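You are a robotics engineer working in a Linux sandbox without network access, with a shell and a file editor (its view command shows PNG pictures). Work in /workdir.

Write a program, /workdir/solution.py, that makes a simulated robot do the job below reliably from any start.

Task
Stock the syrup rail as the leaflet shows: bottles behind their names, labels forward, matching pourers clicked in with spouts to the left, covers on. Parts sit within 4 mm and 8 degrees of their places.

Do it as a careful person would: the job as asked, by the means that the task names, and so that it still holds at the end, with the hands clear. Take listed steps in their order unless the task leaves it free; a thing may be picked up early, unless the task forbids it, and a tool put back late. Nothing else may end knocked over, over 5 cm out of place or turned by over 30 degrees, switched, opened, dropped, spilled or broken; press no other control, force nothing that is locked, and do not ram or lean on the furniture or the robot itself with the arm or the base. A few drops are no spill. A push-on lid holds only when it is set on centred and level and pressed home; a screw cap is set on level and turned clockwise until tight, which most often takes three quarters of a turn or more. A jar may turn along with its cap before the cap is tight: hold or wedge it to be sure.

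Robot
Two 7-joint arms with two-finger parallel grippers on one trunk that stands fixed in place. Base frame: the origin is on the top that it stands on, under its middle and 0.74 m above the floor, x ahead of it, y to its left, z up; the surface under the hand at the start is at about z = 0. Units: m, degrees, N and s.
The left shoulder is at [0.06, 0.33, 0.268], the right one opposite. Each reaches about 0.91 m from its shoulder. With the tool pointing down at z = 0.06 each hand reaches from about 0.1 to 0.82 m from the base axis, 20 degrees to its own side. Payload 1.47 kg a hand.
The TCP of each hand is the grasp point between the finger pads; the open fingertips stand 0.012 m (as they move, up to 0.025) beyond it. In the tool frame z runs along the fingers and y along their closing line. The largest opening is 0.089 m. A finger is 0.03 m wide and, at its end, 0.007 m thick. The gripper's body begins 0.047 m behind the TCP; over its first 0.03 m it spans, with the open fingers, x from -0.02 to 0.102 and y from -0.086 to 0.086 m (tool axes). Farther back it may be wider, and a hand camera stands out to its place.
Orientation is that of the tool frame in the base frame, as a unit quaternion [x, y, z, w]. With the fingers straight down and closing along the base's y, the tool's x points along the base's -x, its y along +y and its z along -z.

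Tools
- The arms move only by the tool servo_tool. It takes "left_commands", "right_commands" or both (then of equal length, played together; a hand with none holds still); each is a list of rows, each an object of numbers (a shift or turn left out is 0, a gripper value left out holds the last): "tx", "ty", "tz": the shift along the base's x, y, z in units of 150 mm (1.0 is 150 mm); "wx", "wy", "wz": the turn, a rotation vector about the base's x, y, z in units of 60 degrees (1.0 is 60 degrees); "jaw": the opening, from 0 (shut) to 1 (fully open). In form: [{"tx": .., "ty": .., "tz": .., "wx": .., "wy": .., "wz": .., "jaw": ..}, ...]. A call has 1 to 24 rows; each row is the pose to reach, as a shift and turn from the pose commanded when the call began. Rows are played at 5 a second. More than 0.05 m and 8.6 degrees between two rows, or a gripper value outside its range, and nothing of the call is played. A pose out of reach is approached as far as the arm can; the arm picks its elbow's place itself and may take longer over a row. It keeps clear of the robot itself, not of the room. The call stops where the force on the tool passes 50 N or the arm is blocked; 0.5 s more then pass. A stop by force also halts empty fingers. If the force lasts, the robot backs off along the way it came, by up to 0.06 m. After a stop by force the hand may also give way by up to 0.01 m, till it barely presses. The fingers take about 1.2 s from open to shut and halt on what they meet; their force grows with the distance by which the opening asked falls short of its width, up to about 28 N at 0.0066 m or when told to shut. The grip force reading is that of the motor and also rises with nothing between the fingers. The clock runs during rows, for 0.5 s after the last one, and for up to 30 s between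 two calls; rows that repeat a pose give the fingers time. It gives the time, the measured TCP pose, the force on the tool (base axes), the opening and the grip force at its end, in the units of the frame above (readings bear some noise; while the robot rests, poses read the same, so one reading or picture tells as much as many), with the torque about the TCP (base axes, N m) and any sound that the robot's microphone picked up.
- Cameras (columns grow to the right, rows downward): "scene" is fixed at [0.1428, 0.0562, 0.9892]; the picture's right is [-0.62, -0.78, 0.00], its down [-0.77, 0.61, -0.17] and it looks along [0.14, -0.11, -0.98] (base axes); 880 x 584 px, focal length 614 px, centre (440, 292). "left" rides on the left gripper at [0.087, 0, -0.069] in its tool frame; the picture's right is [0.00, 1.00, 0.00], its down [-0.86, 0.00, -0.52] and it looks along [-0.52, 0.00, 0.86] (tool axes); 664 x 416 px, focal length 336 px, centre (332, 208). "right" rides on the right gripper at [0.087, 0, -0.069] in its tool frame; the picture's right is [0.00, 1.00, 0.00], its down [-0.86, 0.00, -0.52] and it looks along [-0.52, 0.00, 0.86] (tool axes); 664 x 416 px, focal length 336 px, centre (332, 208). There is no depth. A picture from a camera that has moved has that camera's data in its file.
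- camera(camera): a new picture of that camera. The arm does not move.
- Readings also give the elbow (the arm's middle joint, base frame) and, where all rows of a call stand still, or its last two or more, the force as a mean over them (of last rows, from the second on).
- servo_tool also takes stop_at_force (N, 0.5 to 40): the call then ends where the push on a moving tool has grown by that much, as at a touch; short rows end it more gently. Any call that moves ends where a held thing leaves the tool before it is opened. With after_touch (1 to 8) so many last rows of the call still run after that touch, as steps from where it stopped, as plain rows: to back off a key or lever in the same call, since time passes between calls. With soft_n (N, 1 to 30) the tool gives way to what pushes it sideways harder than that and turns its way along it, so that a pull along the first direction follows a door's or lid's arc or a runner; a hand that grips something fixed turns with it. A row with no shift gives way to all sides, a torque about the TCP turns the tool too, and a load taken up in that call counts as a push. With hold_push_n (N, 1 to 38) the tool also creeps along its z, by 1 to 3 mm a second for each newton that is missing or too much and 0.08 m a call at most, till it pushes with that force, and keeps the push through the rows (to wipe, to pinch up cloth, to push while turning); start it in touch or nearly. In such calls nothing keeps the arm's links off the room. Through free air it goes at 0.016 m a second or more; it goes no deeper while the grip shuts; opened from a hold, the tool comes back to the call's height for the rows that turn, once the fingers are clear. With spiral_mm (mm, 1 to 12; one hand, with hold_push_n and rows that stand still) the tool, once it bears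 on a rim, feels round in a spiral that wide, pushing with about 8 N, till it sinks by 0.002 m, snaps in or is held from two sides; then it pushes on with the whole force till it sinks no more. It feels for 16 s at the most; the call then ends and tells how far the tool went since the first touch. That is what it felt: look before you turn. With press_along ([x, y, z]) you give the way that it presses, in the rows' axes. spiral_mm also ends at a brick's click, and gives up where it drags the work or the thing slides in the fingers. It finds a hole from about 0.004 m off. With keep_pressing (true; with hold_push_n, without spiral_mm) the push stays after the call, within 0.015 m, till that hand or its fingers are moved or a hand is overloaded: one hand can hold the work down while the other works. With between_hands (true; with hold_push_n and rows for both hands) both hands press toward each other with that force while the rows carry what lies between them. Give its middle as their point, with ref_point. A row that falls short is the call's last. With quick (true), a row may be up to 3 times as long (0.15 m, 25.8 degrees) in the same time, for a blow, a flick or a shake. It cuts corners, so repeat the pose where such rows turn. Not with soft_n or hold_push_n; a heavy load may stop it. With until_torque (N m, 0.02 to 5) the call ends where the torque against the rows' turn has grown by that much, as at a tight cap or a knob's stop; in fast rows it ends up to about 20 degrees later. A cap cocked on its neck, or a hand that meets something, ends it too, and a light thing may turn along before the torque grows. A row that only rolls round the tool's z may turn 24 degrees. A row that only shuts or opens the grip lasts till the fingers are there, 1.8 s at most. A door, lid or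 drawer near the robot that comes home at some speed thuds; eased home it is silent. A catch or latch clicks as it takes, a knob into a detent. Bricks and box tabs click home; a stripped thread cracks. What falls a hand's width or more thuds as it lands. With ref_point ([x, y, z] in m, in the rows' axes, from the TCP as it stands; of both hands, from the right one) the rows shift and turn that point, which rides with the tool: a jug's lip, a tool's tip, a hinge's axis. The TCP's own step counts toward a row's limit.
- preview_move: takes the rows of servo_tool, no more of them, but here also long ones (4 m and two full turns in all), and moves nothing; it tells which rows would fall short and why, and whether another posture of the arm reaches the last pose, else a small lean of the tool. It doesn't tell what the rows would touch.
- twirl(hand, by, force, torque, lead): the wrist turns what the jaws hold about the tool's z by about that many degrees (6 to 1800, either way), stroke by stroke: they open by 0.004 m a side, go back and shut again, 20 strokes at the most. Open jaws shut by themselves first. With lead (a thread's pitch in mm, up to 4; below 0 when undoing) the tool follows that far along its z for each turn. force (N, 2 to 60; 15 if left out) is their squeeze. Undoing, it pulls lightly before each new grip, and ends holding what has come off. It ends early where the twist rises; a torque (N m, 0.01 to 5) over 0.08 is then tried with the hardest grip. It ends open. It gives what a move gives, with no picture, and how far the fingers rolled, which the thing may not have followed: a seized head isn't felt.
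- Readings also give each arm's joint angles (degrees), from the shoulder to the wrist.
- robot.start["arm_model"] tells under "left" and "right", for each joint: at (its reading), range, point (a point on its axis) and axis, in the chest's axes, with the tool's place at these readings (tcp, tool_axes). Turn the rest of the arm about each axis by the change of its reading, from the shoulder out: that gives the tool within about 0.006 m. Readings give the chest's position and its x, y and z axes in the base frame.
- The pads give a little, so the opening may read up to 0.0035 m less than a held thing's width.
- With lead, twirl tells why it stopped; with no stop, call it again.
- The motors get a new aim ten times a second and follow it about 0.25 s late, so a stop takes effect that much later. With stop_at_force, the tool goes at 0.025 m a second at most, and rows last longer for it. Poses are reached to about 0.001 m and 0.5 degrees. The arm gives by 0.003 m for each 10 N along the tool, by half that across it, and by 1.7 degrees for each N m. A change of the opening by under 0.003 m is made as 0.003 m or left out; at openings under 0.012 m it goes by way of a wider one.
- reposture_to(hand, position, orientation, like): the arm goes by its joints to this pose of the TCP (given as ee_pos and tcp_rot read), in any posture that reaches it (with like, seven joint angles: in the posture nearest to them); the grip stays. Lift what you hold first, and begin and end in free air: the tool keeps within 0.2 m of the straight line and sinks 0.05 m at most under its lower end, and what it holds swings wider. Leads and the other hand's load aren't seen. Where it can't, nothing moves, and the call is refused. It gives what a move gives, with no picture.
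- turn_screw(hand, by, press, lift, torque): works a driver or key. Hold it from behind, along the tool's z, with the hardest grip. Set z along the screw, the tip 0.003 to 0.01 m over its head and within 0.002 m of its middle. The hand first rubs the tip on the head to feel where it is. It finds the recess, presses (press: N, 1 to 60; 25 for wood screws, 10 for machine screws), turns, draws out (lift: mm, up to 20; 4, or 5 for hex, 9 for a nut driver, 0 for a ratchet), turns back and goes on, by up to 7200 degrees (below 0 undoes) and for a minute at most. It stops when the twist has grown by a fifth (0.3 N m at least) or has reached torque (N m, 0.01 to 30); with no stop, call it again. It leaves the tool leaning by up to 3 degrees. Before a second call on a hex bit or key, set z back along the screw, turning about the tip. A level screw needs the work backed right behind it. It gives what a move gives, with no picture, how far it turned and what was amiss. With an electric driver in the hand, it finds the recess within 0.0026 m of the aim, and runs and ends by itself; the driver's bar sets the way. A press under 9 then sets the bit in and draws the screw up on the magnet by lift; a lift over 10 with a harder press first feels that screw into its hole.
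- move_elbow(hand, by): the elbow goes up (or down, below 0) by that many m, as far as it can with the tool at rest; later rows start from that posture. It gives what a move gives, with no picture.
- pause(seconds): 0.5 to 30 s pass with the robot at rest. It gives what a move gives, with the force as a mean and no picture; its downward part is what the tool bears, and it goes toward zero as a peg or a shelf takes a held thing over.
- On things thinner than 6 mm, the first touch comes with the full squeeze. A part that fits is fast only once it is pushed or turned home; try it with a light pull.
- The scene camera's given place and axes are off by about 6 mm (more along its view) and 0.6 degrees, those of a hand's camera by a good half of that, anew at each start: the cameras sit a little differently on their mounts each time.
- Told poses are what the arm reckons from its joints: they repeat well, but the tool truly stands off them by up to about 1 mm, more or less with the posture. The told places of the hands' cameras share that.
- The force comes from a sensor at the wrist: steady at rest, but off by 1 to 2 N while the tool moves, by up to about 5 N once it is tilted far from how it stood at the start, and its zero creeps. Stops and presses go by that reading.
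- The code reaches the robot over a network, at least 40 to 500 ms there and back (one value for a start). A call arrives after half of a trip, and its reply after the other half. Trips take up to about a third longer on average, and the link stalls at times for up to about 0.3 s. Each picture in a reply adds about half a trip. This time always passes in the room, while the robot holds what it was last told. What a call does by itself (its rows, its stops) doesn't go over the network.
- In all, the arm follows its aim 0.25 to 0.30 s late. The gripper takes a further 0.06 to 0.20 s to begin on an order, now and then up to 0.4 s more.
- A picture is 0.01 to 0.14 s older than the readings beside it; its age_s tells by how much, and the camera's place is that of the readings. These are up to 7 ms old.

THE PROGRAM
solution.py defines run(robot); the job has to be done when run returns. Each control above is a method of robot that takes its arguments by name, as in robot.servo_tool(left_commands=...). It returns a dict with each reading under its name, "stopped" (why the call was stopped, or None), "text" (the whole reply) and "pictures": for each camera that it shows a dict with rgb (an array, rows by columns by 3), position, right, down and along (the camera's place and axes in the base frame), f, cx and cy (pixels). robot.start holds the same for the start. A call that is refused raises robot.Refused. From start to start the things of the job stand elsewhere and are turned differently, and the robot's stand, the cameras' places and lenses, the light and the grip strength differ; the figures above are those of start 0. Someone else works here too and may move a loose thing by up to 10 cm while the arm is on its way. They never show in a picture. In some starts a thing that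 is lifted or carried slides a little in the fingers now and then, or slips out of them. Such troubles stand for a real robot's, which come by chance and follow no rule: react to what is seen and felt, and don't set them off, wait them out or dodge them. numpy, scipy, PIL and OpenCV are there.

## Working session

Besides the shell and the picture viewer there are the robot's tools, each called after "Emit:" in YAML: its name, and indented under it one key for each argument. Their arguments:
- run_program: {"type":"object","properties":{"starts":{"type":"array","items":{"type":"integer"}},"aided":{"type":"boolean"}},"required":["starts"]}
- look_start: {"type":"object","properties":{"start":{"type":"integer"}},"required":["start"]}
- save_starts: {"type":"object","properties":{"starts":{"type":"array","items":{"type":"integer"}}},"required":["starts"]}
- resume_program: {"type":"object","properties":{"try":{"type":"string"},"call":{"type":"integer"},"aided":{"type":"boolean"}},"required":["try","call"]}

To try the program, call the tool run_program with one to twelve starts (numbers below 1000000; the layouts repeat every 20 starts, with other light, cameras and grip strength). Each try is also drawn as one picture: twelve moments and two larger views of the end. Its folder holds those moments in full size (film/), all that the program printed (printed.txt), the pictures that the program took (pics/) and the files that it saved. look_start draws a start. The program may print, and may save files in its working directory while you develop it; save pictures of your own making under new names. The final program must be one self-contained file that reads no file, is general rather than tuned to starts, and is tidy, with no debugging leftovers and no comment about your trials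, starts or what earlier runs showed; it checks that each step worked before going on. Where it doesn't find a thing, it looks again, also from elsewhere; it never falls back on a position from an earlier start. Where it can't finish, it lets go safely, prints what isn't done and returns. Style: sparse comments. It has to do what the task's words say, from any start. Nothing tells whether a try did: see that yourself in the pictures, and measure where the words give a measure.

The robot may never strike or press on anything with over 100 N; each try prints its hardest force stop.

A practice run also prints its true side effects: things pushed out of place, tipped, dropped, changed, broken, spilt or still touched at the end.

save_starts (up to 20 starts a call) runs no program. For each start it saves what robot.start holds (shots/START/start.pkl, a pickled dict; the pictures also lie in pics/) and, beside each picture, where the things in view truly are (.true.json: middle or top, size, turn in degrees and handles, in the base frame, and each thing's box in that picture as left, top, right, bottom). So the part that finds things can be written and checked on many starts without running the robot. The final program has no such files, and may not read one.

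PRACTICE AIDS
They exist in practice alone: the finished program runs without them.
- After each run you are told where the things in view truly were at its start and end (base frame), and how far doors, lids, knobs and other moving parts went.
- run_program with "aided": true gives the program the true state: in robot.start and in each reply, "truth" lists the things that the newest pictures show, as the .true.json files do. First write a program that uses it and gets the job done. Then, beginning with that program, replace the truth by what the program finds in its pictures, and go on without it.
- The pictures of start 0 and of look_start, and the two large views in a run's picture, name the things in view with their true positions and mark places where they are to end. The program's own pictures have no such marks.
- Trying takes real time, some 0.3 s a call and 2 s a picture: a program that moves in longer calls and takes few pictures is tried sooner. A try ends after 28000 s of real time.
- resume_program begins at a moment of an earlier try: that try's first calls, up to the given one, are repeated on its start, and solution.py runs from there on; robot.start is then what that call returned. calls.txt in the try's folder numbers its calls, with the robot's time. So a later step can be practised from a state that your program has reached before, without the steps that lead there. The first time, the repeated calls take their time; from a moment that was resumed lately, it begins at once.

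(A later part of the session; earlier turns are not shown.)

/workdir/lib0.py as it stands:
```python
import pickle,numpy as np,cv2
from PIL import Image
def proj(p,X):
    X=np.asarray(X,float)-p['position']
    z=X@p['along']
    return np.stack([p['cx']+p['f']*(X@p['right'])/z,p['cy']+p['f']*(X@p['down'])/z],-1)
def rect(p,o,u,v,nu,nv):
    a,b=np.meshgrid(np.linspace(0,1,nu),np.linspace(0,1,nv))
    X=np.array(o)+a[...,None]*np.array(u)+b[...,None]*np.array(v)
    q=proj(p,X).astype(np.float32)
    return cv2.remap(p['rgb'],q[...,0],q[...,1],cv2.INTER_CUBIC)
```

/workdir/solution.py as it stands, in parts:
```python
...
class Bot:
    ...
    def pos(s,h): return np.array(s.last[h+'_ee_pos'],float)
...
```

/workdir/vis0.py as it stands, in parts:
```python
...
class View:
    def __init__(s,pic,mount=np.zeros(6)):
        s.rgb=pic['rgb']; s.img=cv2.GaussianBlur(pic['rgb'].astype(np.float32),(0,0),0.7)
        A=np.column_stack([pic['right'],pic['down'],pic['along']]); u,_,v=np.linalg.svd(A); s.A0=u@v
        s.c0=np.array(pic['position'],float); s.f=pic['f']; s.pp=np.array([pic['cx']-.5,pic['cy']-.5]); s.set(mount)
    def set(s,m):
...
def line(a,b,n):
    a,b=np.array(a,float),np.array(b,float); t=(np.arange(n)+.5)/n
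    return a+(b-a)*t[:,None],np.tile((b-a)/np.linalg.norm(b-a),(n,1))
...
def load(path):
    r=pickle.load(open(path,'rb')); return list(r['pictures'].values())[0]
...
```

View /workdir/v/a.png

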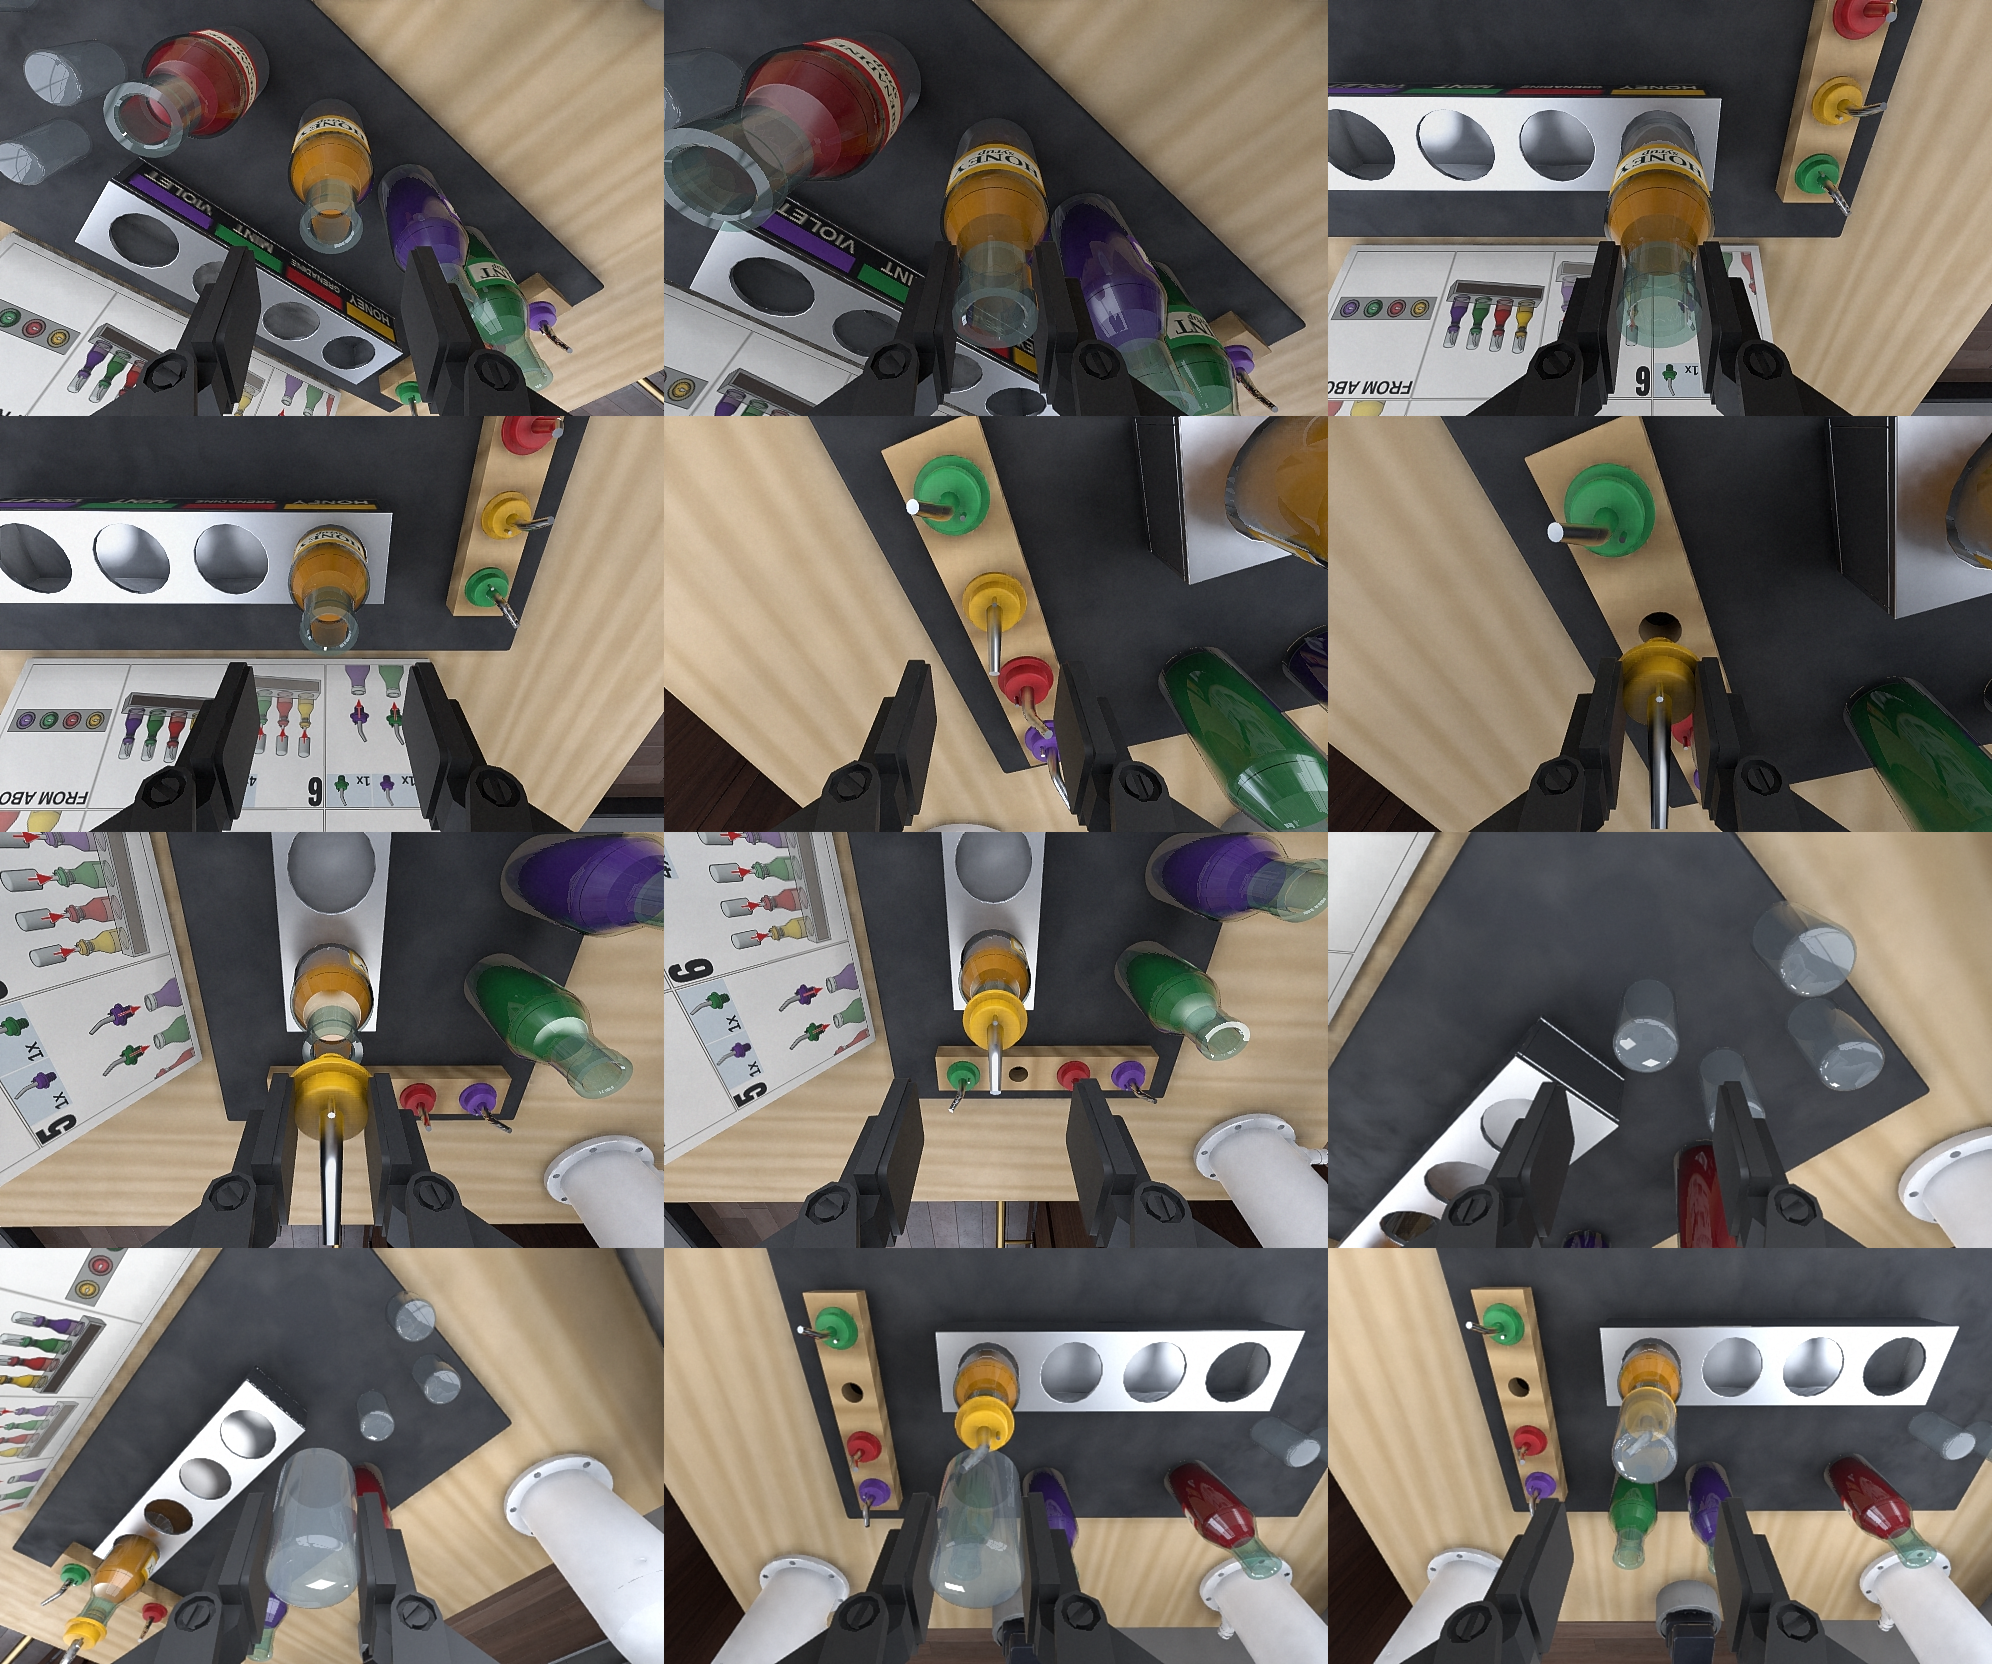

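```bash
cd /workdir; python3 -c "
from lib0 import *
ims=[]
for s in (0,14,4):
    st=pickle.load(open(f'shots/{s}/start.pkl','rb'))
    im=rect(st['pictures']['scene'],[0.9,0.5,0],[0,-1.3,0],[-1.1,0,0],650,550).copy()
    for y in np.arange(-.7,.5,.1): cv2.line(im,(int((0.5-y)*500),0),(int((0.5-y)*500),550),(0,255,255) if abs(y+.5)<.01 or abs(y)<.01 else (0,90,90),1)
    for x in np.arange(-.1,.9,.1): cv2.line(im,(0,int((0.9-x)*500)),(650,int((0.9-x)*500)),(0,255,255) if abs(x)<.01 else (0,90,90),1)
    ims.append(im)
Image.fromarray(np.hstack(ims)).save('v/a.png')
"
```

```text
(no output)
```

View /workdir/v/a.png

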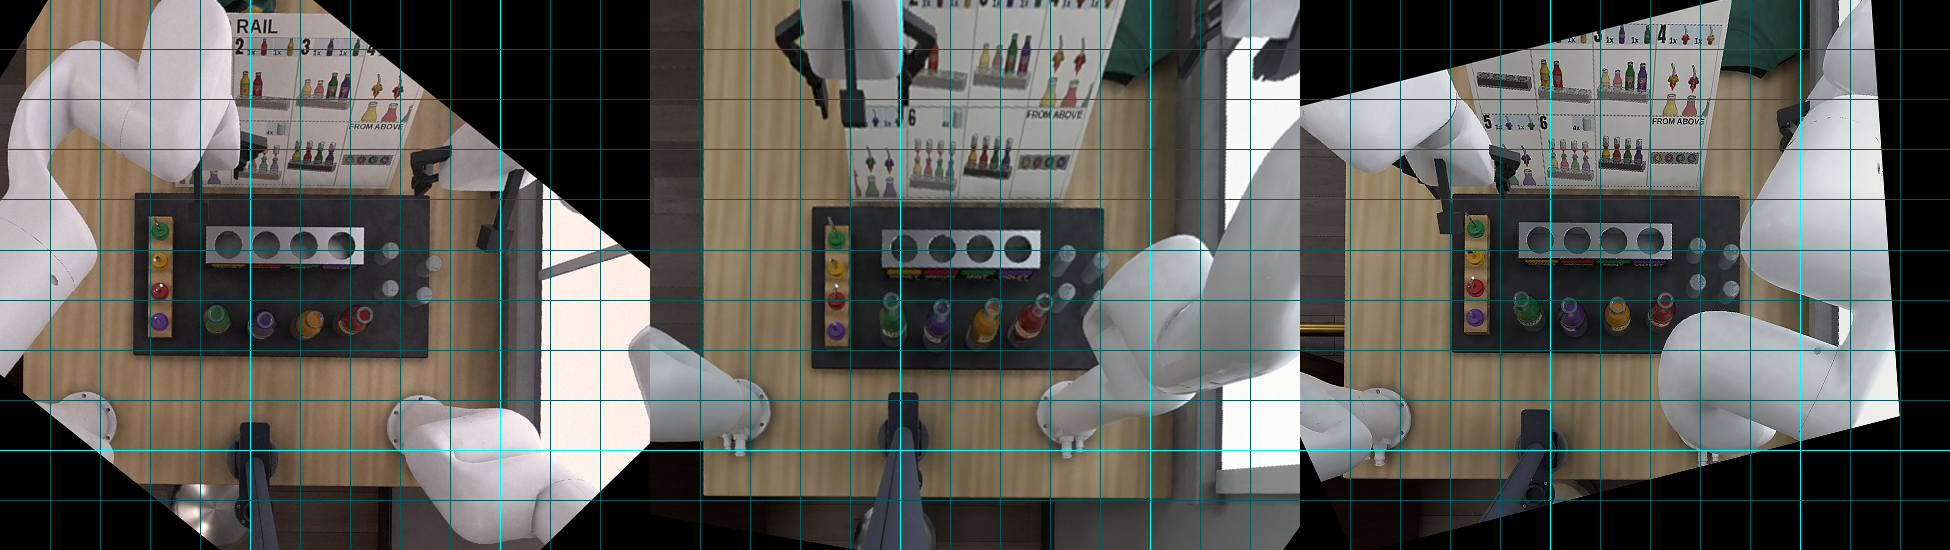

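```bash
cd /workdir; df -h . | tail -1; free -g | head -2; mkdir -p src; cat > src/a_motion.py <<'E'
import numpy as np, cv2, pickle
from scipy.optimize import least_squares
from scipy.spatial.transform import Rotation
np.set_printoptions(suppress=True,precision=4,linewidth=200)
FULL_OPENING = 0.0888
SHOULDER = {'left': np.array([0.06, 0.33]), 'right': np.array([0.06, -0.33])}
def wrap(a): return (a + 180.0) % 360.0 - 180.0
def unit(a): return np.array([np.cos(np.radians(a)), np.sin(np.radians(a)), 0.0])
def bearing(v): return float(np.degrees(np.arctan2(v[1], v[0])))
def tool_axes(heading, tilt=0.0):
    x, z = unit(heading), np.array([0.0, 0.0, -1.0])
    return np.column_stack([x, np.cross(z, x), z]) @ Rotation.from_euler('y', -tilt, degrees=True).as_matrix()

class Arm:
    def __init__(self, robot, side):
        self.robot, self.side = robot, side
        self.sign = 1 if side == 'left' else -1
        self.read(robot.start)
        self.resync()
    def read(self, reply):
        s = self.side
        self.reply = reply
        self.pos = np.array(reply[s + '_ee_pos'], float)
        self.axes = Rotation.from_quat(reply[s + '_tcp_rot']).as_matrix()
        self.joints = np.array(reply[s + '_joint angles'], float)
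        self.width = reply[s + '_grip_width']
        self.force = np.array(reply[s + '_force'], float)
        return reply
    def resync(self):
        self.aim, self.aim_axes = self.pos.copy(), self.axes.copy()
        heading = bearing(self.axes[:, 1]) + 90
        near = self.outward(self.pos) + self.sign * self.joints[6]
        self.heading = near + wrap(heading - near)
        self.tilt = float(np.degrees(np.arctan2(-self.axes[:, 2] @ unit(heading), -self.axes[2, 2])))
    def outward(self, p): return bearing(np.asarray(p)[:2] - SHOULDER[self.side])
    def twist(self, p, heading): return wrap(heading - self.outward(p))
    def row(self, p, axes):
        shift = (p - self.aim) / 0.15
        turn = Rotation.from_matrix(axes @ self.aim_axes.T).as_rotvec(degrees=True) / 60
        return dict(zip(('tx', 'ty', 'tz', 'wx', 'wy', 'wz'), map(float, [*shift, *turn])))
    def move(self, p, heading=None, tilt=0.0, opening=None, step=0.04, turn=8.0, **options):
        p = np.array(p, float)
        heading = self.heading if heading is None else self.outward(p) + self.twist(p, heading)
        a, b = np.r_[self.aim, self.heading, self.tilt], np.r_[p, heading, tilt]
        n = max(1, int(np.ceil(max(np.linalg.norm((b - a)[:3]) / step, np.linalg.norm((b - a)[3:]) / turn))))
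        shares = np.arange(1, n + 1) / n
        if n > 2 and not options:
            shares = np.r_[0.4 / n, (np.arange(1, n + 1) - 0.0) [:-1] / n, 1 - 0.4 / n, 1]
        for i in range(0, len(shares), 22):
            part = [a + (b - a) * s for s in shares[i:i + 22]]
            rows = [self.row(q[:3], tool_axes(q[3], q[4])) for q in part]
            if opening is not None:
                rows = [dict(r, jaw=opening / FULL_OPENING) for r in rows]
            reply = self.read(self.robot.servo_tool(**{self.side + '_commands': rows}, **options))
            if reply['stopped']:
                self.resync()
                return reply
            self.aim, self.heading, self.tilt = part[-1][:3], part[-1][3], part[-1][4]
            self.aim_axes = tool_axes(self.heading, self.tilt)
        return reply
    def jaws(self, opening):
        return self.read(self.robot.servo_tool(**{self.side + '_commands': [{'jaw': opening / FULL_OPENING}]}))
    def preview(self, p, heading):
        heading = self.outward(p) + self.twist(p, heading)
        a, b = np.r_[self.aim, self.heading, self.tilt], np.r_[p, heading, 0]
        rows = [self.row(q[:3], tool_axes(q[3], q[4])) for q in [a + (b - a) * s for s in (.5,1)]]
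        return self.robot.preview_move(**{self.side + '_commands': rows})

def hand_spheres(opening):
    w = opening / 2
    s = [(0, 0, -0.09, 0.045), (0.087, 0, -0.069, 0.023)]
    for k in (-1, 1):
        s += [(0, k * (w + 0.015), -0.028, 0.018), (0, k * (w + 0.024), -0.06, 0.02)]
        for x in (-0.009, 0.009):
            s += [(x, k * (w + 0.003), 0.018, 0.007), (x, k * (w + 0.006), -0.005, 0.009)]
    return np.array(s)
def clearance(p, heading, opening, posts):
    s = hand_spheres(opening)
    c = np.asarray(p) + s[:, :3] @ tool_axes(heading).T
    posts = np.array(posts)
    side = np.linalg.norm(c[:, None, :2] - posts[None, :, :2], axis=2) - posts[:, 2]
    over = c[:, 2:] - posts[:, 3]
    gap = np.where((side > 0) | (over > 0), np.hypot(np.maximum(side, 0), np.maximum(over, 0)), np.maximum(side, over))
    return float((gap - s[:, 3:]).min())
E
cat > src/a_aided.py <<'E'
class View:
    def __init__(s,pic,mount=np.zeros(6)):
        s.rgb=pic['rgb']; s.img=cv2.GaussianBlur(pic['rgb'].astype(np.float32),(0,0),0.7)
        A=np.column_stack([pic['right'],pic['down'],pic['along']]); u,_,v=np.linalg.svd(A); s.A0=u@v
        s.c0=np.array(pic['position'],float); s.f=pic['f']; s.pp=np.array([pic['cx']-.5,pic['cy']-.5]); s.set(mount)
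    def set(s,m):
        s.A=s.A0@Rotation.from_rotvec(m[3:6]).as_matrix(); s.c=s.c0+s.A0@m[:3]
    def px(s,X):
        Y=(np.asarray(X)-s.c)@s.A
        return s.pp+s.f*Y[...,:2]/Y[...,2:]
    def sample(s,uv):
        uv=np.asarray(uv,np.float32)
        return cv2.remap(s.img,uv[...,0],uv[...,1],cv2.INTER_LINEAR,borderMode=cv2.BORDER_REPLICATE)
    def edges(s,X,T,w):
        p=s.px(X); t=s.px(X+1e-4*T)-p; t/=np.linalg.norm(t,axis=1,keepdims=True); n=np.stack([-t[:,1],t[:,0]],1)
        o=np.arange(-w-1,w+1.01,.5)
        prof=sum(s.sample(p[:,None]+n[:,None]*o[None,:,None]+k*t[:,None]) for k in (-1,0,1))/3
        g=np.linalg.norm(prof[:,2:]-prof[:,:-2],axis=2); o=o[1:-1]
        i=np.argmax(g[:,1:-1],1)+1; r=np.arange(len(p)); a,b,c=g[r,i-1],g[r,i],g[r,i+1]
        d=o[i]+.25*(a-c)/np.minimum(a-2*b+c,-1e-6)
        h,W=s.rgb.shape[:2]
        ok=(b>6)&(b>=a)&(b>=c)&(p[:,0]>4)&(p[:,0]<W-5)&(p[:,1]>4)&(p[:,1]<h-5)
        return p+n*d[:,None],n,ok
def circle(c,r,n=48):
    a=np.arange(n)*2*np.pi/n; z=np.zeros(n)
    return np.array(c)+r*np.stack([np.cos(a),np.sin(a),z],1),np.stack([-np.sin(a),np.cos(a),z],1)
def line(a,b,n):
    a,b=np.array(a,float),np.array(b,float); t=(np.arange(n)+.5)/n
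    return a+(b-a)*t[:,None],np.tile((b-a)/np.linalg.norm(b-a),(n,1))
def cat(L): return np.vstack([l[0] for l in L]),np.vstack([l[1] for l in L])
def calib(pics,x,y):
    V=[View(p) for p in pics]
    def model(p):
        x,y=p; z=.062;L=.2922;W=.0679
        C=[(x-W/2,y-L/2,z),(x+W/2,y-L/2,z),(x+W/2,y+L/2,z),(x-W/2,y+L/2,z)]
        return cat([circle((x,y+.07*k,z),.0259) for k in (-1.5,-.5,.5,1.5)]+[line(C[i],C[(i+1)%4],[14,50][i%2]) for i in range(4)])
    p=np.r_[np.zeros(6),x,y]
    for w in (10,6,4,2,2):
        X,T=model(p[6:]); obs=[v.edges(X,T,w) for v in V]
        def res(p):
            X,_=model(p[6:]); out=[]
            for v,(q,n,ok) in zip(V,obs):
                v.set(p[:6]); out.append(((v.px(X)-q)*n).sum(1)[ok])
            return np.concatenate(out)
        p=least_squares(res,p,loss='cauchy',f_scale=w/5,x_scale=1e-3).x; r=res(p)
    print('calib',p[:3]*1e3,np.degrees(p[3:6]),(p[6:]-[x,y])*1e3,np.median(abs(r)))
    return p[:6],np.r_[p[6:]-[x,y],0]
LOG=[]
class Job:
    def __init__(s,robot):
        s.robot=robot; s.arms={h:Arm(robot,h) for h in SHOULDER}; s.bias={}; s.mount={}; s.things={}; s.prev=None
    def see(s,truth):
        for t in truth:
            n=t['name']
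            if n=='dust cover': continue
            s.things[n]=t
        s.truth=truth
    def shot(s,a,tag,what=None):
        r=s.robot.camera(camera=a.side if a else 'scene'); s.see(r['truth'])
        pic=list(r['pictures'].values())[0]
        LOG.append(dict(tag=tag,what=what,side=a.side if a else 'scene',pic={k:v for k,v in pic.items() if k!='rgb'},truth=r['truth'],pos=a.pos if a else None,axes=a.axes if a else None,width=a.width if a else None))
        return pic
    def note(s,a,tag,name,r=None):
        r=r or a.reply
        L=[t for t in r['truth'] if t['name']==name]
        t=min(L,key=lambda t:np.linalg.norm(np.array(t['centre'])-a.pos)) if L else None
        ex=[l[:70] for l in r['text'].split('\n') if not l.startswith(('left','right','chest','time'))]
        rel=t and np.round((np.array(t['centre'])+s.bias[a.side]-a.pos)@a.axes*1e3,1)
        print(f"{r['time']:6.1f} {tag:8s} {name[:14]:14s} err",np.round((a.pos-a.aim)*1e3,1),'w',a.width,'F',a.force[2],'rel',rel,t and (t['centre'],t['yaw'],t['tilt']),ex)
        return t
    def park(s,a,first=False):
        a.move([*a.aim[:2],max(a.aim[2],.33)])
        p=[.30,.39*a.sign,.38]
        a.move(p,0,opening=.045)
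        if first:
            q=a.joints.copy()
            try:
                a.read(s.robot.reposture_to(hand=a.side,position=p,orientation=list(Rotation.from_matrix(tool_axes(0)).as_quat()),like=[-14,-44,0,130,0,92,-14])); a.resync()
            except s.robot.Refused as e: print('refused',e)
            print('park',a.side,q,a.joints,a.reply['time'])
    def posts(s,skip):
        P=[(.06,.33,.09,.4),(.06,-.33,.09,.4),(.02,0,.06,1)]
        rx,ry=s.rail[:2]
        P+=[(rx,ry+k,.038,.062) for k in np.linspace(-.12,.12,9)]+[(rx,ry-10.45,10,1),(rx+10.14,ry,10,.07),(rx+10.18,ry,10,.15),(rx+10.22,ry,10,.27)]
        for t in list(s.things.values())+s.covers:
            c=t['centre']; z0,z1=t['foot_top_z']
            if np.hypot(c[0]-skip[0],c[1]-skip[1])<.012: continue
            if 'bottle' in t['name']: P+=[(*c[:2],.025,z1-.035),(*c[:2],.014,z1)]
            elif t['name'].endswith('pourer'): P+=[(*c[:2],.018,z0+.03),(*c[:2],.0125,z1)]
            elif 'cover' in t['name']: P+=[(*c[:2],.0175,z1)]
        return P
    def choose(s,a,p,opening,want,p2=None,delta=None):
        best=None; P=s.posts(p)
        for d in np.arange(-180,180,5):
            h=want+d
            if abs(a.twist(p,h))>155: continue
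            if p2 is not None and abs(a.twist(p2,h+delta))>155: continue
            c=clearance(p,h,opening,P); sc=min(c,.008)*1e3*30-abs(d)
            if best is None or sc>best[0]: best=(sc,h,c,d)
        print('   choose',np.round(best,3)); return best[1]
    def calibrate(s,a):
        pics=[]; r=s.rail
        for h,dx,z in ((0,0,.25),(-90*a.sign,0,.27),(-170*a.sign,.02,.25)) if a.side=='left' else ((0,0,.29),(90,0,.31),(160,.02,.29)):
            a.move([r[0]+dx,r[1],z],h,opening=.0888); pics.append(s.shot(a,'cal'))
        s.mount[a.side],s.bias[a.side]=calib(pics,*r[:2])
    def place(s,name,a): return np.array(s.things[name]['centre'])+s.bias[a.side]
    def bottle(s,name,k):
        a=s.arms['left']; hole=s.rail+s.bias['left']+[0,.07*k,0]
        a.move([*a.aim[:2],.25]); a.move([s.rail[0]-.10,s.rail[1],.32],190,opening=.0888); s.shot(a,'over')
        for attempt in range(3):
            c=s.place(name,a); lab=s.things[name]['yaw']-90; z=s.things[name]['foot_top_z'][1]
            h=s.choose(a,[*c[:2],z+.003],.046,lab+40,hole,180-lab)
            h2=h-70 if a.twist(c,h)>0 else h+70
            a.move([*c[:2],z+.07],h2,opening=.07); s.shot(a,'b_hover',name); s.note(a,'hover',name)
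            a.move([*c[:2],z+.045],h,opening=.046); s.shot(a,'b_hover',name); s.note(a,'hover',name)
            if np.linalg.norm(s.place(name,a)-c)>.002: print('MOVED'); continue
            if k==1.5 or k==.5: print(a.preview([*c[:2],z+.003],h)['text'][:300])
            a.move([*c[:2],z+.003],step=.01,stop_at_force=6); s.shot(a,'b_around',name); s.note(a,'around',name)
            if np.linalg.norm(s.place(name,a)-c)>.002: print('MOVED LATE'); a.move([*c[:2],z+.05]); continue
            break
        a.jaws(0); s.note(a,'grip',name)
        a.move([*c[:2],z+.07],step=.02); s.shot(a,'b_held',name); s.note(a,'lift',name)
        via=np.array([hole[0]-.07,hole[1],z+.07])
        a.move([c[0]+.06,c[1],z+.07],step=.02)
        a.move(via,h+180-lab,step=.025); s.note(a,'via',name)
        a.move([*hole[:2],z+.07],step=.02); s.shot(a,'b_held',name); t=s.note(a,'above',name)
        if a.width<.02: print('LOST'); s.shot(None,'lost'); return False
        d=(hole-s.place(name,a))[:2]
        a.move([*(a.aim[:2]+d),.145],step=.01,stop_at_force=6); s.note(a,'in',name)
        a.jaws(.046); a.move([*hole[:2],.215]); s.note(a,'out',name)
        for hh in (225,150):
            a.move([*hole[:2],.205],hh); s.shot(a,'b_rail',name)
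        return True
    def pourer(s,name,bottle):
        a=s.arms['left']
        a.move([*a.aim[:2],.26]); c=s.place(name,a); a.move([c[0],c[1]-.02,.26],-90,opening=.0888); s.shot(a,'p_over')
        for attempt in range(3):
            c=s.place(name,a); sp=s.things[name]['yaw']+180; m=s.place(bottle,a); z=s.things[name]['foot_top_z'][0]+.0465
            h=s.choose(a,[*c[:2],z],.038,sp+180,m,90-sp)
            h2=h-80 if a.twist(c,h)>0 else h+80
            a.move([*c[:2],.19],h2,opening=.06)
            a.move([*c[:2],z+.085],h2); s.shot(a,'p_hover',name); s.note(a,'hover',name)
            a.move([*c[:2],z+.085],h)
            a.move([*c[:2],z+.06],h,opening=.038); s.shot(a,'p_hover',name); s.note(a,'hover',name)
            if np.linalg.norm(s.place(name,a)-c)>.002: print('MOVED'); continue
            a.move([*c[:2],z],step=.01,stop_at_force=4); s.shot(a,'p_around',name); s.note(a,'around',name)
            if np.linalg.norm(s.place(name,a)-c)>.002: print('MOVED LATE'); a.move([*c[:2],z+.1]); continue
            break
        a.jaws(0); s.note(a,'grip',name)
        a.move([*c[:2],z+.03],step=.015); s.shot(a,'p_held',name); s.note(a,'lift',name)
        a.move([*c[:2],.265],step=.03); s.note(a,'up',name)
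        a.move([*m[:2],.265],h+90-sp,step=.03); s.note(a,'via',name)
        a.move([*m[:2],.23]); s.shot(a,'p_held',name); s.note(a,'above',name)
        if a.width<.02: print('LOST'); s.shot(None,'lost'); return False
        d=(s.place(bottle,a)-s.place(name,a))[:2]
        a.move([*(a.aim[:2]+d),.175],step=.01,stop_at_force=5); s.note(a,'in',name)
        for f in (20,30,40):
            r=a.move(a.aim-[0,0,.016],step=.002,stop_at_force=f); s.note(a,f'press{f}',name)
            if 'snap' in r['text']: break
        a.jaws(.04); a.move([*m[:2],.255]); s.note(a,'out',name); s.shot(a,'p_rail',name)
        a.move([*m[:2],.255],200); s.shot(a,'p_rail',name)
        return True
    def cover(s,pourer):
        a=s.arms['right']; name='dust cover'
        a.move([*a.aim[:2],.29]); a.move([s.rail[0]-.06,s.rail[1]-.22,.27],90,opening=.0888); s.shot(a,'c_over')
        def loose(): return [t for t in s.truth if t['name']==name and t['centre'][2]<.1]
        for attempt in range(3):
            if not loose(): a.move([s.rail[0]-.06,s.rail[1]-.22,.35],20,opening=.0888); s.shot(a,'c_over')
            s.covers=loose(); t=min(s.covers,key=lambda t:t['centre'][1]); c=np.array(t['centre'])+s.bias['right']; z=t['foot_top_z'][1]-.003
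            h=s.choose(a,[*c[:2],z],.046,45)
            h2=h-70 if a.twist(c,h)>0 else h+70
            a.move([*c[:2],.20],h2,opening=.07); s.shot(a,'c_hover',name); s.note(a,'hover',name)
            a.move([*c[:2],.20],h)
            a.move([*c[:2],z+.05],h,opening=.046); s.shot(a,'c_hover',name); t=s.note(a,'hover',name,dict(a.reply,truth=s.truth))
            if np.linalg.norm(t['centre']+s.bias['right']-c)>.002: print('MOVED'); a.move([*c[:2],.27]); s.shot(a,'c_over'); continue
            a.move([*c[:2],z],step=.01,stop_at_force=4); s.shot(a,'c_around',name); t=s.note(a,'around',name,dict(a.reply,truth=s.truth))
            if np.linalg.norm(t['centre']+s.bias['right']-c)>.002: print('MOVED LATE'); a.move([*c[:2],.27]); s.shot(a,'c_over'); continue
            break
        a.jaws(0); s.note(a,'grip',name)
        a.move([*c[:2],z+.02],step=.015); s.shot(a,'c_held',name); s.note(a,'lift',name)
        m=s.place(pourer,a)
        a.move([*c[:2],.285],step=.03); s.note(a,'up',name)
        a.move([*m[:2],.285],0,step=.03); s.shot(a,'c_held',name); t=s.note(a,'above',name)
        if a.width<.02: print('LOST'); s.shot(None,'lost'); return False
        d=(s.place(pourer,a)-t['centre']-s.bias['right'])[:2]
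        a.move([*(a.aim[:2]+d),.20],step=.01,stop_at_force=4); s.note(a,'on',name)
        a.jaws(.046); a.move([*m[:2],.265]); s.shot(a,'c_rail',name); s.note(a,'out',name)
        return True
def run(robot):
    j=Job(robot); j.covers=[]
    try:
        L,R=j.arms['left'],j.arms['right']
        j.park(R,True); j.park(L,True)
        j.shot(None,'scene'); j.rail=np.array(j.things['syrup rail']['centre'])
        L.move([.28,-.06,.38],190,opening=.0888); j.shot(L,'first')
        j.calibrate(L)
        names=[('small honey bottle','yellow pourer',1.5),('small grenadine bottle','red pourer',.5),('small mint bottle','green pourer',-.5),('small violet bottle','purple pourer',-1.5)]
        for b,p,k in names:
            if not j.bottle(b,k): return
        for b,p,k in names:
            if not j.pourer(p,b): return
        j.park(L); j.calibrate(R)
        for b,p,k in names:
            if not j.cover(p): return
        j.park(R); j.shot(None,'scene')
    finally:
        pickle.dump(dict(log=LOG,mount=j.mount,bias=j.bias),open('log.pkl','wb'))
E
cat src/a_motion.py src/a_aided.py > solution.py
```

```text
/dev/vda        252G  1.5G   80G   2% /
               total        used        free      shared  buff/cache   available
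Mem:               3           0           3           0           0           3
```

Emit:
run_program:
  starts: [3]
  aided: true

```text
start 3: the program crashed; ended at 20 s after 9 calls; force stops 0; side effects: none; picture: runs/005_start3/film.png
truly, at the start (base frame, m): small honey bottle middle [0.203, -0.147, 0.08], turned -50.0 degrees; dust cover middle [0.26, -0.365, 0.039], turned -90.0 degrees; small grenadine bottle middle [0.194, -0.232, 0.08], turned -139.0 degrees; dust cover middle [0.272, -0.301, 0.039], turned -90.0 degrees; small mint bottle middle [0.2, 0.04, 0.08], turned 14.0 degrees; dust cover middle [0.33, -0.365, 0.039], turned -90.0 degrees; small violet bottle middle [0.201, -0.063, 0.08], turned -140.0 degrees; dust cover middle [0.327, -0.293, 0.039], turned 36.0 degrees; yellow pourer middle [0.324, 0.13, 0.051], turned -20.0 degrees; red pourer middle [0.266, 0.13, 0.051], turned 110.0 degrees; green pourer middle [0.382, 0.13, 0.051], turned -150.0 degrees; purple pourer middle [0.208, 0.13, 0.051], turned 40.0 degrees; syrup leaflet middle [0.575, -0.105, 0.133], turned -90.0 degrees; syrup rail middle [0.35, -0.105, 0.037], turned -90.0 degrees; black prep board middle [0.305, -0.105, 0.006], turned -90.0 degrees; pourer block middle [0.295, 0.13, 0.023], turned -90.0 degrees
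truly, at the end (base frame, m): small honey bottle middle [0.203, -0.147, 0.08], turned -50.0 degrees; dust cover middle [0.26, -0.365, 0.039], turned -90.0 degrees; small grenadine bottle middle [0.194, -0.232, 0.08], turned -139.0 degrees; dust cover middle [0.272, -0.301, 0.039], turned -90.0 degrees; small mint bottle middle [0.2, 0.04, 0.08], turned 14.0 degrees; dust cover middle [0.33, -0.365, 0.039], turned -90.0 degrees; small violet bottle middle [0.201, -0.063, 0.08], turned -140.0 degrees; dust cover middle [0.327, -0.293, 0.039], turned 36.0 degrees; yellow pourer middle [0.324, 0.13, 0.051], turned -20.0 degrees; red pourer middle [0.266, 0.13, 0.051], turned 110.0 degrees; green pourer middle [0.382, 0.13, 0.051], turned -150.0 degrees; purple pourer middle [0.208, 0.13, 0.051], turned 40.0 degrees; pourer block middle [0.295, 0.13, 0.023], turned -90.0 degrees
park right [ -3.4 -43.7  -6.1 127.8  -4.2  95.5  -8.4] [-12.4 -43.2  -0.9 127.8  -0.6  95.3 -13.2] 8.8
park left [-19.6 -43.2   3.3 127.7   2.3  95.5 -17. ] [-13.6 -43.1  -0.3 127.8   0.   95.3 -13.7] 19.3
Traceback (most recent call last):
  File "solution.py", line 278, in run
    j.shot(None,'scene'); j.rail=np.array(j.things['syrup rail']['centre'])
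                                          ~~~~~~~~^^^^^^^^^^^^^^
KeyError: 'syrup rail'
```

```bash
cd /workdir; ls runs/005_start3/pics; python3 -c "
from PIL import Image
im=Image.open('runs/005_start3/film.png'); print(im.size); im.resize((im.width*2//3,im.height*2//3)).save('v/a.png')"
```

```text
000_left.json
000_left.png
000_right.json
000_right.png
000_scene.json
000_scene.png
011_scene.json
011_scene.png
(1280, 1000)
```

View /workdir/v/a.png

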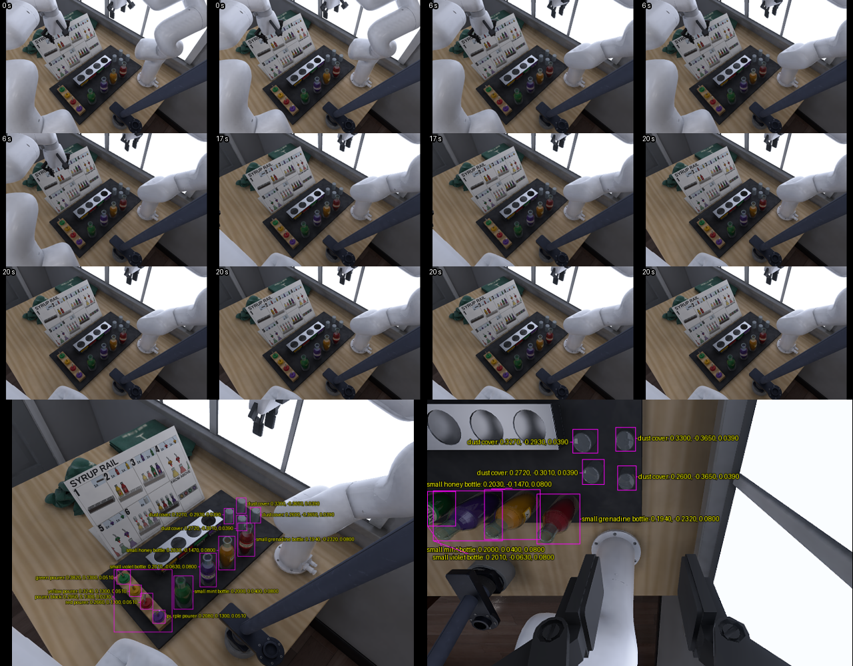

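```bash
cd /workdir; python3 - <<'E'
s=open('src/a_aided.py').read()
s=s.replace("""j.shot(None,'scene'); j.rail=np.array(j.things['syrup rail']['centre'])
        L.move([.28,-.06,.38],190,opening=.0888); j.shot(L,'first')""","""j.see(robot.start['truth']); j.shot(None,'scene')
        L.move([.28,-.06,.38],190,opening=.0888); j.shot(L,'first'); j.rail=np.array(j.things['syrup rail']['centre'])""")
open('src/a_aided.py','w').write(s)
E
cat src/a_motion.py src/a_aided.py > solution.py
```

```text
(no output)
```

Emit:
run_program:
  starts: [3]
  aided: true

```text
start 3: the program ran to its end; ended at 103 s after 61 calls; force stops 0; side effects: none; picture: runs/006_start3/film.png
truly, at the start (base frame, m): small honey bottle middle [0.203, -0.147, 0.08], turned -50.0 degrees; dust cover middle [0.26, -0.365, 0.039], turned -90.0 degrees; small grenadine bottle middle [0.194, -0.232, 0.08], turned -139.0 degrees; dust cover middle [0.272, -0.301, 0.039], turned -90.0 degrees; small mint bottle middle [0.2, 0.04, 0.08], turned 14.0 degrees; dust cover middle [0.33, -0.365, 0.039], turned -90.0 degrees; small violet bottle middle [0.201, -0.063, 0.08], turned -140.0 degrees; dust cover middle [0.327, -0.293, 0.039], turned 36.0 degrees; yellow pourer middle [0.324, 0.13, 0.051], turned -20.0 degrees; red pourer middle [0.266, 0.13, 0.051], turned 110.0 degrees; green pourer middle [0.382, 0.13, 0.051], turned -150.0 degrees; purple pourer middle [0.208, 0.13, 0.051], turned 40.0 degrees; syrup leaflet middle [0.575, -0.105, 0.133], turned -90.0 degrees; syrup rail middle [0.35, -0.105, 0.037], turned -90.0 degrees; black prep board middle [0.305, -0.105, 0.006], turned -90.0 degrees; pourer block middle [0.295, 0.13, 0.023], turned -90.0 degrees
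truly, at the end (base frame, m): small honey bottle middle [0.35, 0.0, 0.088], turned -90.0 degrees; dust cover middle [0.26, -0.365, 0.039], turned -90.0 degrees; small grenadine bottle middle [0.194, -0.232, 0.08], turned -139.0 degrees; dust cover middle [0.272, -0.301, 0.039], turned -90.0 degrees; small mint bottle middle [0.2, 0.04, 0.08], turned 14.0 degrees; dust cover middle [0.33, -0.365, 0.039], turned -90.0 degrees; small violet bottle middle [0.201, -0.063, 0.08], turned -140.0 degrees; dust cover middle [0.327, -0.293, 0.039], turned 36.0 degrees; yellow pourer middle [0.324, 0.13, 0.051], turned -20.0 degrees; red pourer middle [0.266, 0.13, 0.051], turned 110.0 degrees; green pourer middle [0.382, 0.13, 0.051], turned -150.0 degrees; purple pourer middle [0.208, 0.13, 0.051], turned 40.0 degrees; syrup rail middle [0.35, -0.105, 0.037], turned -90.0 degrees; black prep board middle [0.305, -0.105, 0.006], turned -90.0 degrees; syrup leaflet middle [0.575, -0.105, 0.133], turned -90.0 degrees; pourer block middle [0.295, 0.13, 0.023], turned -90.0 degrees
-0.3342  0.2574] [0.3898 0.1853] 0.18215599805977556
   choose [ 240.    -100.       0.046    0.   ]
  50.1 hover    small honey bo err [ 0.  -0.3  0.3] w 0.07 F -0.2 rel [  0.1   0.6 138.3] ([0.203, -0.147, 0.08], -50.0, 0) []
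  53.5 hover    small honey bo err [ 0.1 -0.1  0.4] w 0.046 F 0.0 rel [  0.3   0.7 113.4] ([0.203, -0.147, 0.08], -50.0, 0) []
every row is in reach
  56.8 around   small honey bo err [-0.5  0.2  0.2] w 0.046 F -0.1 rel [ 0.4 -0.1 71.2] ([0.203, -0.147, 0.08], -50.0, 0) []
  59.1 grip     small honey bo err [-0.4  0.2  0.4] w 0.0268 F 0.0 rel [ 0.4 -0.  71.4] ([0.203, -0.147, 0.08], -50.0, 0) []
  61.1 lift     small honey bo err [-0.4  0.3  0.7] w 0.0268 F -3.1 rel [ 0.5 -0.1 71.7] ([0.203, -0.147, 0.147], -50.0, 0) []
  66.0 via      small honey bo err [-0.2  0.  -0.1] w 0.0268 F -3.2 rel [-0.2  0.1 70.9] ([0.28, 0.0, 0.147], -90.0, 0) []
  68.2 above    small honey bo err [ 0.4  0.6 -0.3] w 0.0268 F -3.1 rel [ 0.5 -0.1 71.7] ([0.35, 0.0, 0.146], -90.0, 0) []
  72.2 in       small honey bo err [0. 0. 0.] w 0.0268 F -2.0 rel [-0.2  0.  71.2] ([0.35, 0.0, 0.088], -90.0, 0) ['stopped in row 8 (left hand): the force on the tool changed by as much']
  75.1 out      small honey bo err [-0.6  0.3 -0.2] w 0.0464 F -0.5 rel [ -0.4  -0.1 126.8] ([0.35, 0.0, 0.088], -90.0, 0) []
   choose [ 240.    -189.       0.009    0.   ]
  86.9 hover    small grenadin err [0.3 0.  0.2] w 0.07 F -0.3 rel [  0.5   0.8 138.2] ([0.194, -0.232, 0.08], -139.0, 0) []
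  88.5 hover    small grenadin err [ 0.3  0.3 22.5] w 0.046 F -0.1 rel [  0.8   0.6 135.5] ([0.194, -0.232, 0.08], -139.0, 0) []
left hand would fall short: row 1, 2 (row 1: the arm would meet the other arm; short by 0.021 m and 0.0 degrees; no clear posture reaches the last pose from here; it does with the tool turned by [-12.0, 8.0, 0.0] degrees about the base axes)
  90.3 around   small grenadin err [ 0.2  0.3 64.8] w 0.046 F -0.3 rel [  0.7   0.5 135.8] ([0.194, -0.232, 0.08], -139.0, 0) []
  92.6 grip     small grenadin err [ 0.3  0.3 64.7] w 0.0 F -0.2 rel [  0.8   0.6 135.7] ([0.194, -0.232, 0.08], -139.0, 0) []
  94.6 lift     small grenadin err [-0.3 -0.4 65.7] w 0.0 F 0.1 rel [ -0.5   0.9 203.7] ([0.194, -0.232, 0.08], -139.0, 0) []
  99.5 via      small grenadin err [-0.5  0.3 65.5] w 0.0 F -0.5 rel [134.4 125.3 203.3] ([0.194, -0.232, 0.08], -139.0, 0) []
 102.4 above    small grenadin err [-1.   0.4 65.3] w 0.0 F -0.4 rel [116.8 192.8 202.3] ([0.194, -0.232, 0.08], -139.0, 0) []
LOST
```

```bash
cd /workdir; cut -c1-190 runs/006_start3/printed.txt | head -70
```

```text
park right [ -3.4 -43.7  -6.  127.9  -4.2  95.5  -8.3] [-12.4 -43.3  -0.9 127.9  -0.6  95.2 -13.1] 8.8
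park left [-19.7 -43.3   3.1 127.8   2.4  95.4 -17.1] [-13.6 -43.1  -0.3 127.8   0.   95.3 -13.8] 19.3
calib [-2.533  -0.3588 -7.13  ] [-0.0854 -0.3342  0.2574] [0.3898 0.1853] 0.18215599805977556
   choose [ 240.    -100.       0.046    0.   ]
  50.1 hover    small honey bo err [ 0.  -0.3  0.3] w 0.07 F -0.2 rel [  0.1   0.6 138.3] ([0.203, -0.147, 0.08], -50.0, 0) []
  53.5 hover    small honey bo err [ 0.1 -0.1  0.4] w 0.046 F 0.0 rel [  0.3   0.7 113.4] ([0.203, -0.147, 0.08], -50.0, 0) []
every row is in reach
  56.8 around   small honey bo err [-0.5  0.2  0.2] w 0.046 F -0.1 rel [ 0.4 -0.1 71.2] ([0.203, -0.147, 0.08], -50.0, 0) []
  59.1 grip     small honey bo err [-0.4  0.2  0.4] w 0.0268 F 0.0 rel [ 0.4 -0.  71.4] ([0.203, -0.147, 0.08], -50.0, 0) []
  61.1 lift     small honey bo err [-0.4  0.3  0.7] w 0.0268 F -3.1 rel [ 0.5 -0.1 71.7] ([0.203, -0.147, 0.147], -50.0, 0) []
  66.0 via      small honey bo err [-0.2  0.  -0.1] w 0.0268 F -3.2 rel [-0.2  0.1 70.9] ([0.28, 0.0, 0.147], -90.0, 0) []
  68.2 above    small honey bo err [ 0.4  0.6 -0.3] w 0.0268 F -3.1 rel [ 0.5 -0.1 71.7] ([0.35, 0.0, 0.146], -90.0, 0) []
  72.2 in       small honey bo err [0. 0. 0.] w 0.0268 F -2.0 rel [-0.2  0.  71.2] ([0.35, 0.0, 0.088], -90.0, 0) ['stopped in row 8 (left hand): the force on the tool changed by as much']
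  75.1 out      small honey bo err [-0.6  0.3 -0.2] w 0.0464 F -0.5 rel [ -0.4  -0.1 126.8] ([0.35, 0.0, 0.088], -90.0, 0) []
   choose [ 240.    -189.       0.009    0.   ]
  86.9 hover    small grenadin err [0.3 0.  0.2] w 0.07 F -0.3 rel [  0.5   0.8 138.2] ([0.194, -0.232, 0.08], -139.0, 0) []
  88.5 hover    small grenadin err [ 0.3  0.3 22.5] w 0.046 F -0.1 rel [  0.8   0.6 135.5] ([0.194, -0.232, 0.08], -139.0, 0) []
left hand would fall short: row 1, 2 (row 1: the arm would meet the other arm; short by 0.021 m and 0.0 degrees; no clear posture reaches the last pose from here; it does with the tool turne
  90.3 around   small grenadin err [ 0.2  0.3 64.8] w 0.046 F -0.3 rel [  0.7   0.5 135.8] ([0.194, -0.232, 0.08], -139.0, 0) []
  92.6 grip     small grenadin err [ 0.3  0.3 64.7] w 0.0 F -0.2 rel [  0.8   0.6 135.7] ([0.194, -0.232, 0.08], -139.0, 0) []
  94.6 lift     small grenadin err [-0.3 -0.4 65.7] w 0.0 F 0.1 rel [ -0.5   0.9 203.7] ([0.194, -0.232, 0.08], -139.0, 0) []
  99.5 via      small grenadin err [-0.5  0.3 65.5] w 0.0 F -0.5 rel [134.4 125.3 203.3] ([0.194, -0.232, 0.08], -139.0, 0) []
 102.4 above    small grenadin err [-1.   0.4 65.3] w 0.0 F -0.4 rel [116.8 192.8 202.3] ([0.194, -0.232, 0.08], -139.0, 0) []
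LOST
```

```bash
cd /workdir; cat src/a_motion.py > solution.py; cat >> solution.py <<'E'
def fk(model,q):
    p=np.array(model['tcp']); A=np.array(model['tool_axes']).T
    for j in range(6,-1,-1):
        ax=np.array(model['axis'][j]); ax/=np.linalg.norm(ax); o=np.array(model['point'][j])
        R=Rotation.from_rotvec(ax*np.radians(q[j]-model['at'][j])).as_matrix(); p=o+R@(p-o); A=R@A
    return p+[0,0,.268],A
def scan(a,pts):
    for p in pts:
        s=''
        for h in range(0,360,30):
            t=a.preview(p,h)['text']
            s+=' ok  ' if 'every row' in t else (' arm ' if 'other arm' in t else ' self' if 'itself' in t or 'own' in t else ' ??? ')
            if s.endswith('??? ') and h==180: print('     ',t[:200])
        print(a.side,p,s)
def run(robot):
    L,R=Arm(robot,'left'),Arm(robot,'right')
    R.move([.3,-.39,.38],0,opening=.03); L.move([.3,.39,.38],0,opening=.046)
    print(R.preview([.3,-.3,.3],0).keys())
    R.jaws(.046)
    scan(R,[(.194,-.232,.151),(.224,-.234,.151),(.26,-.365,.063),(.22,-.33,.063),(.18,-.35,.063)])
    R.jaws(.0)
    L.move([.28,-.05,.3],270)
    pts=[(.194,-.232,.151),(.17,-.26,.151),(.17,0,.151),(.35,-.21,.2)]
    scan(L,pts)
    for q in ([80,0,-88,95,0,85,0],[120,15,-125,105,-10,85,0]):
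        p,A=fk(robot.start['arm_model']['right'],q); print(q,p,A[:,2])
        try:
            R.read(robot.reposture_to(hand='right',position=list(p),orientation=list(Rotation.from_matrix(A).as_quat()),like=q)); print(R.joints,R.reply['right_elbow'])
        except robot.Refused as e: print(e)
        robot.camera(camera='scene')
        scan(L,pts)
E
```

```text
(no output)
```

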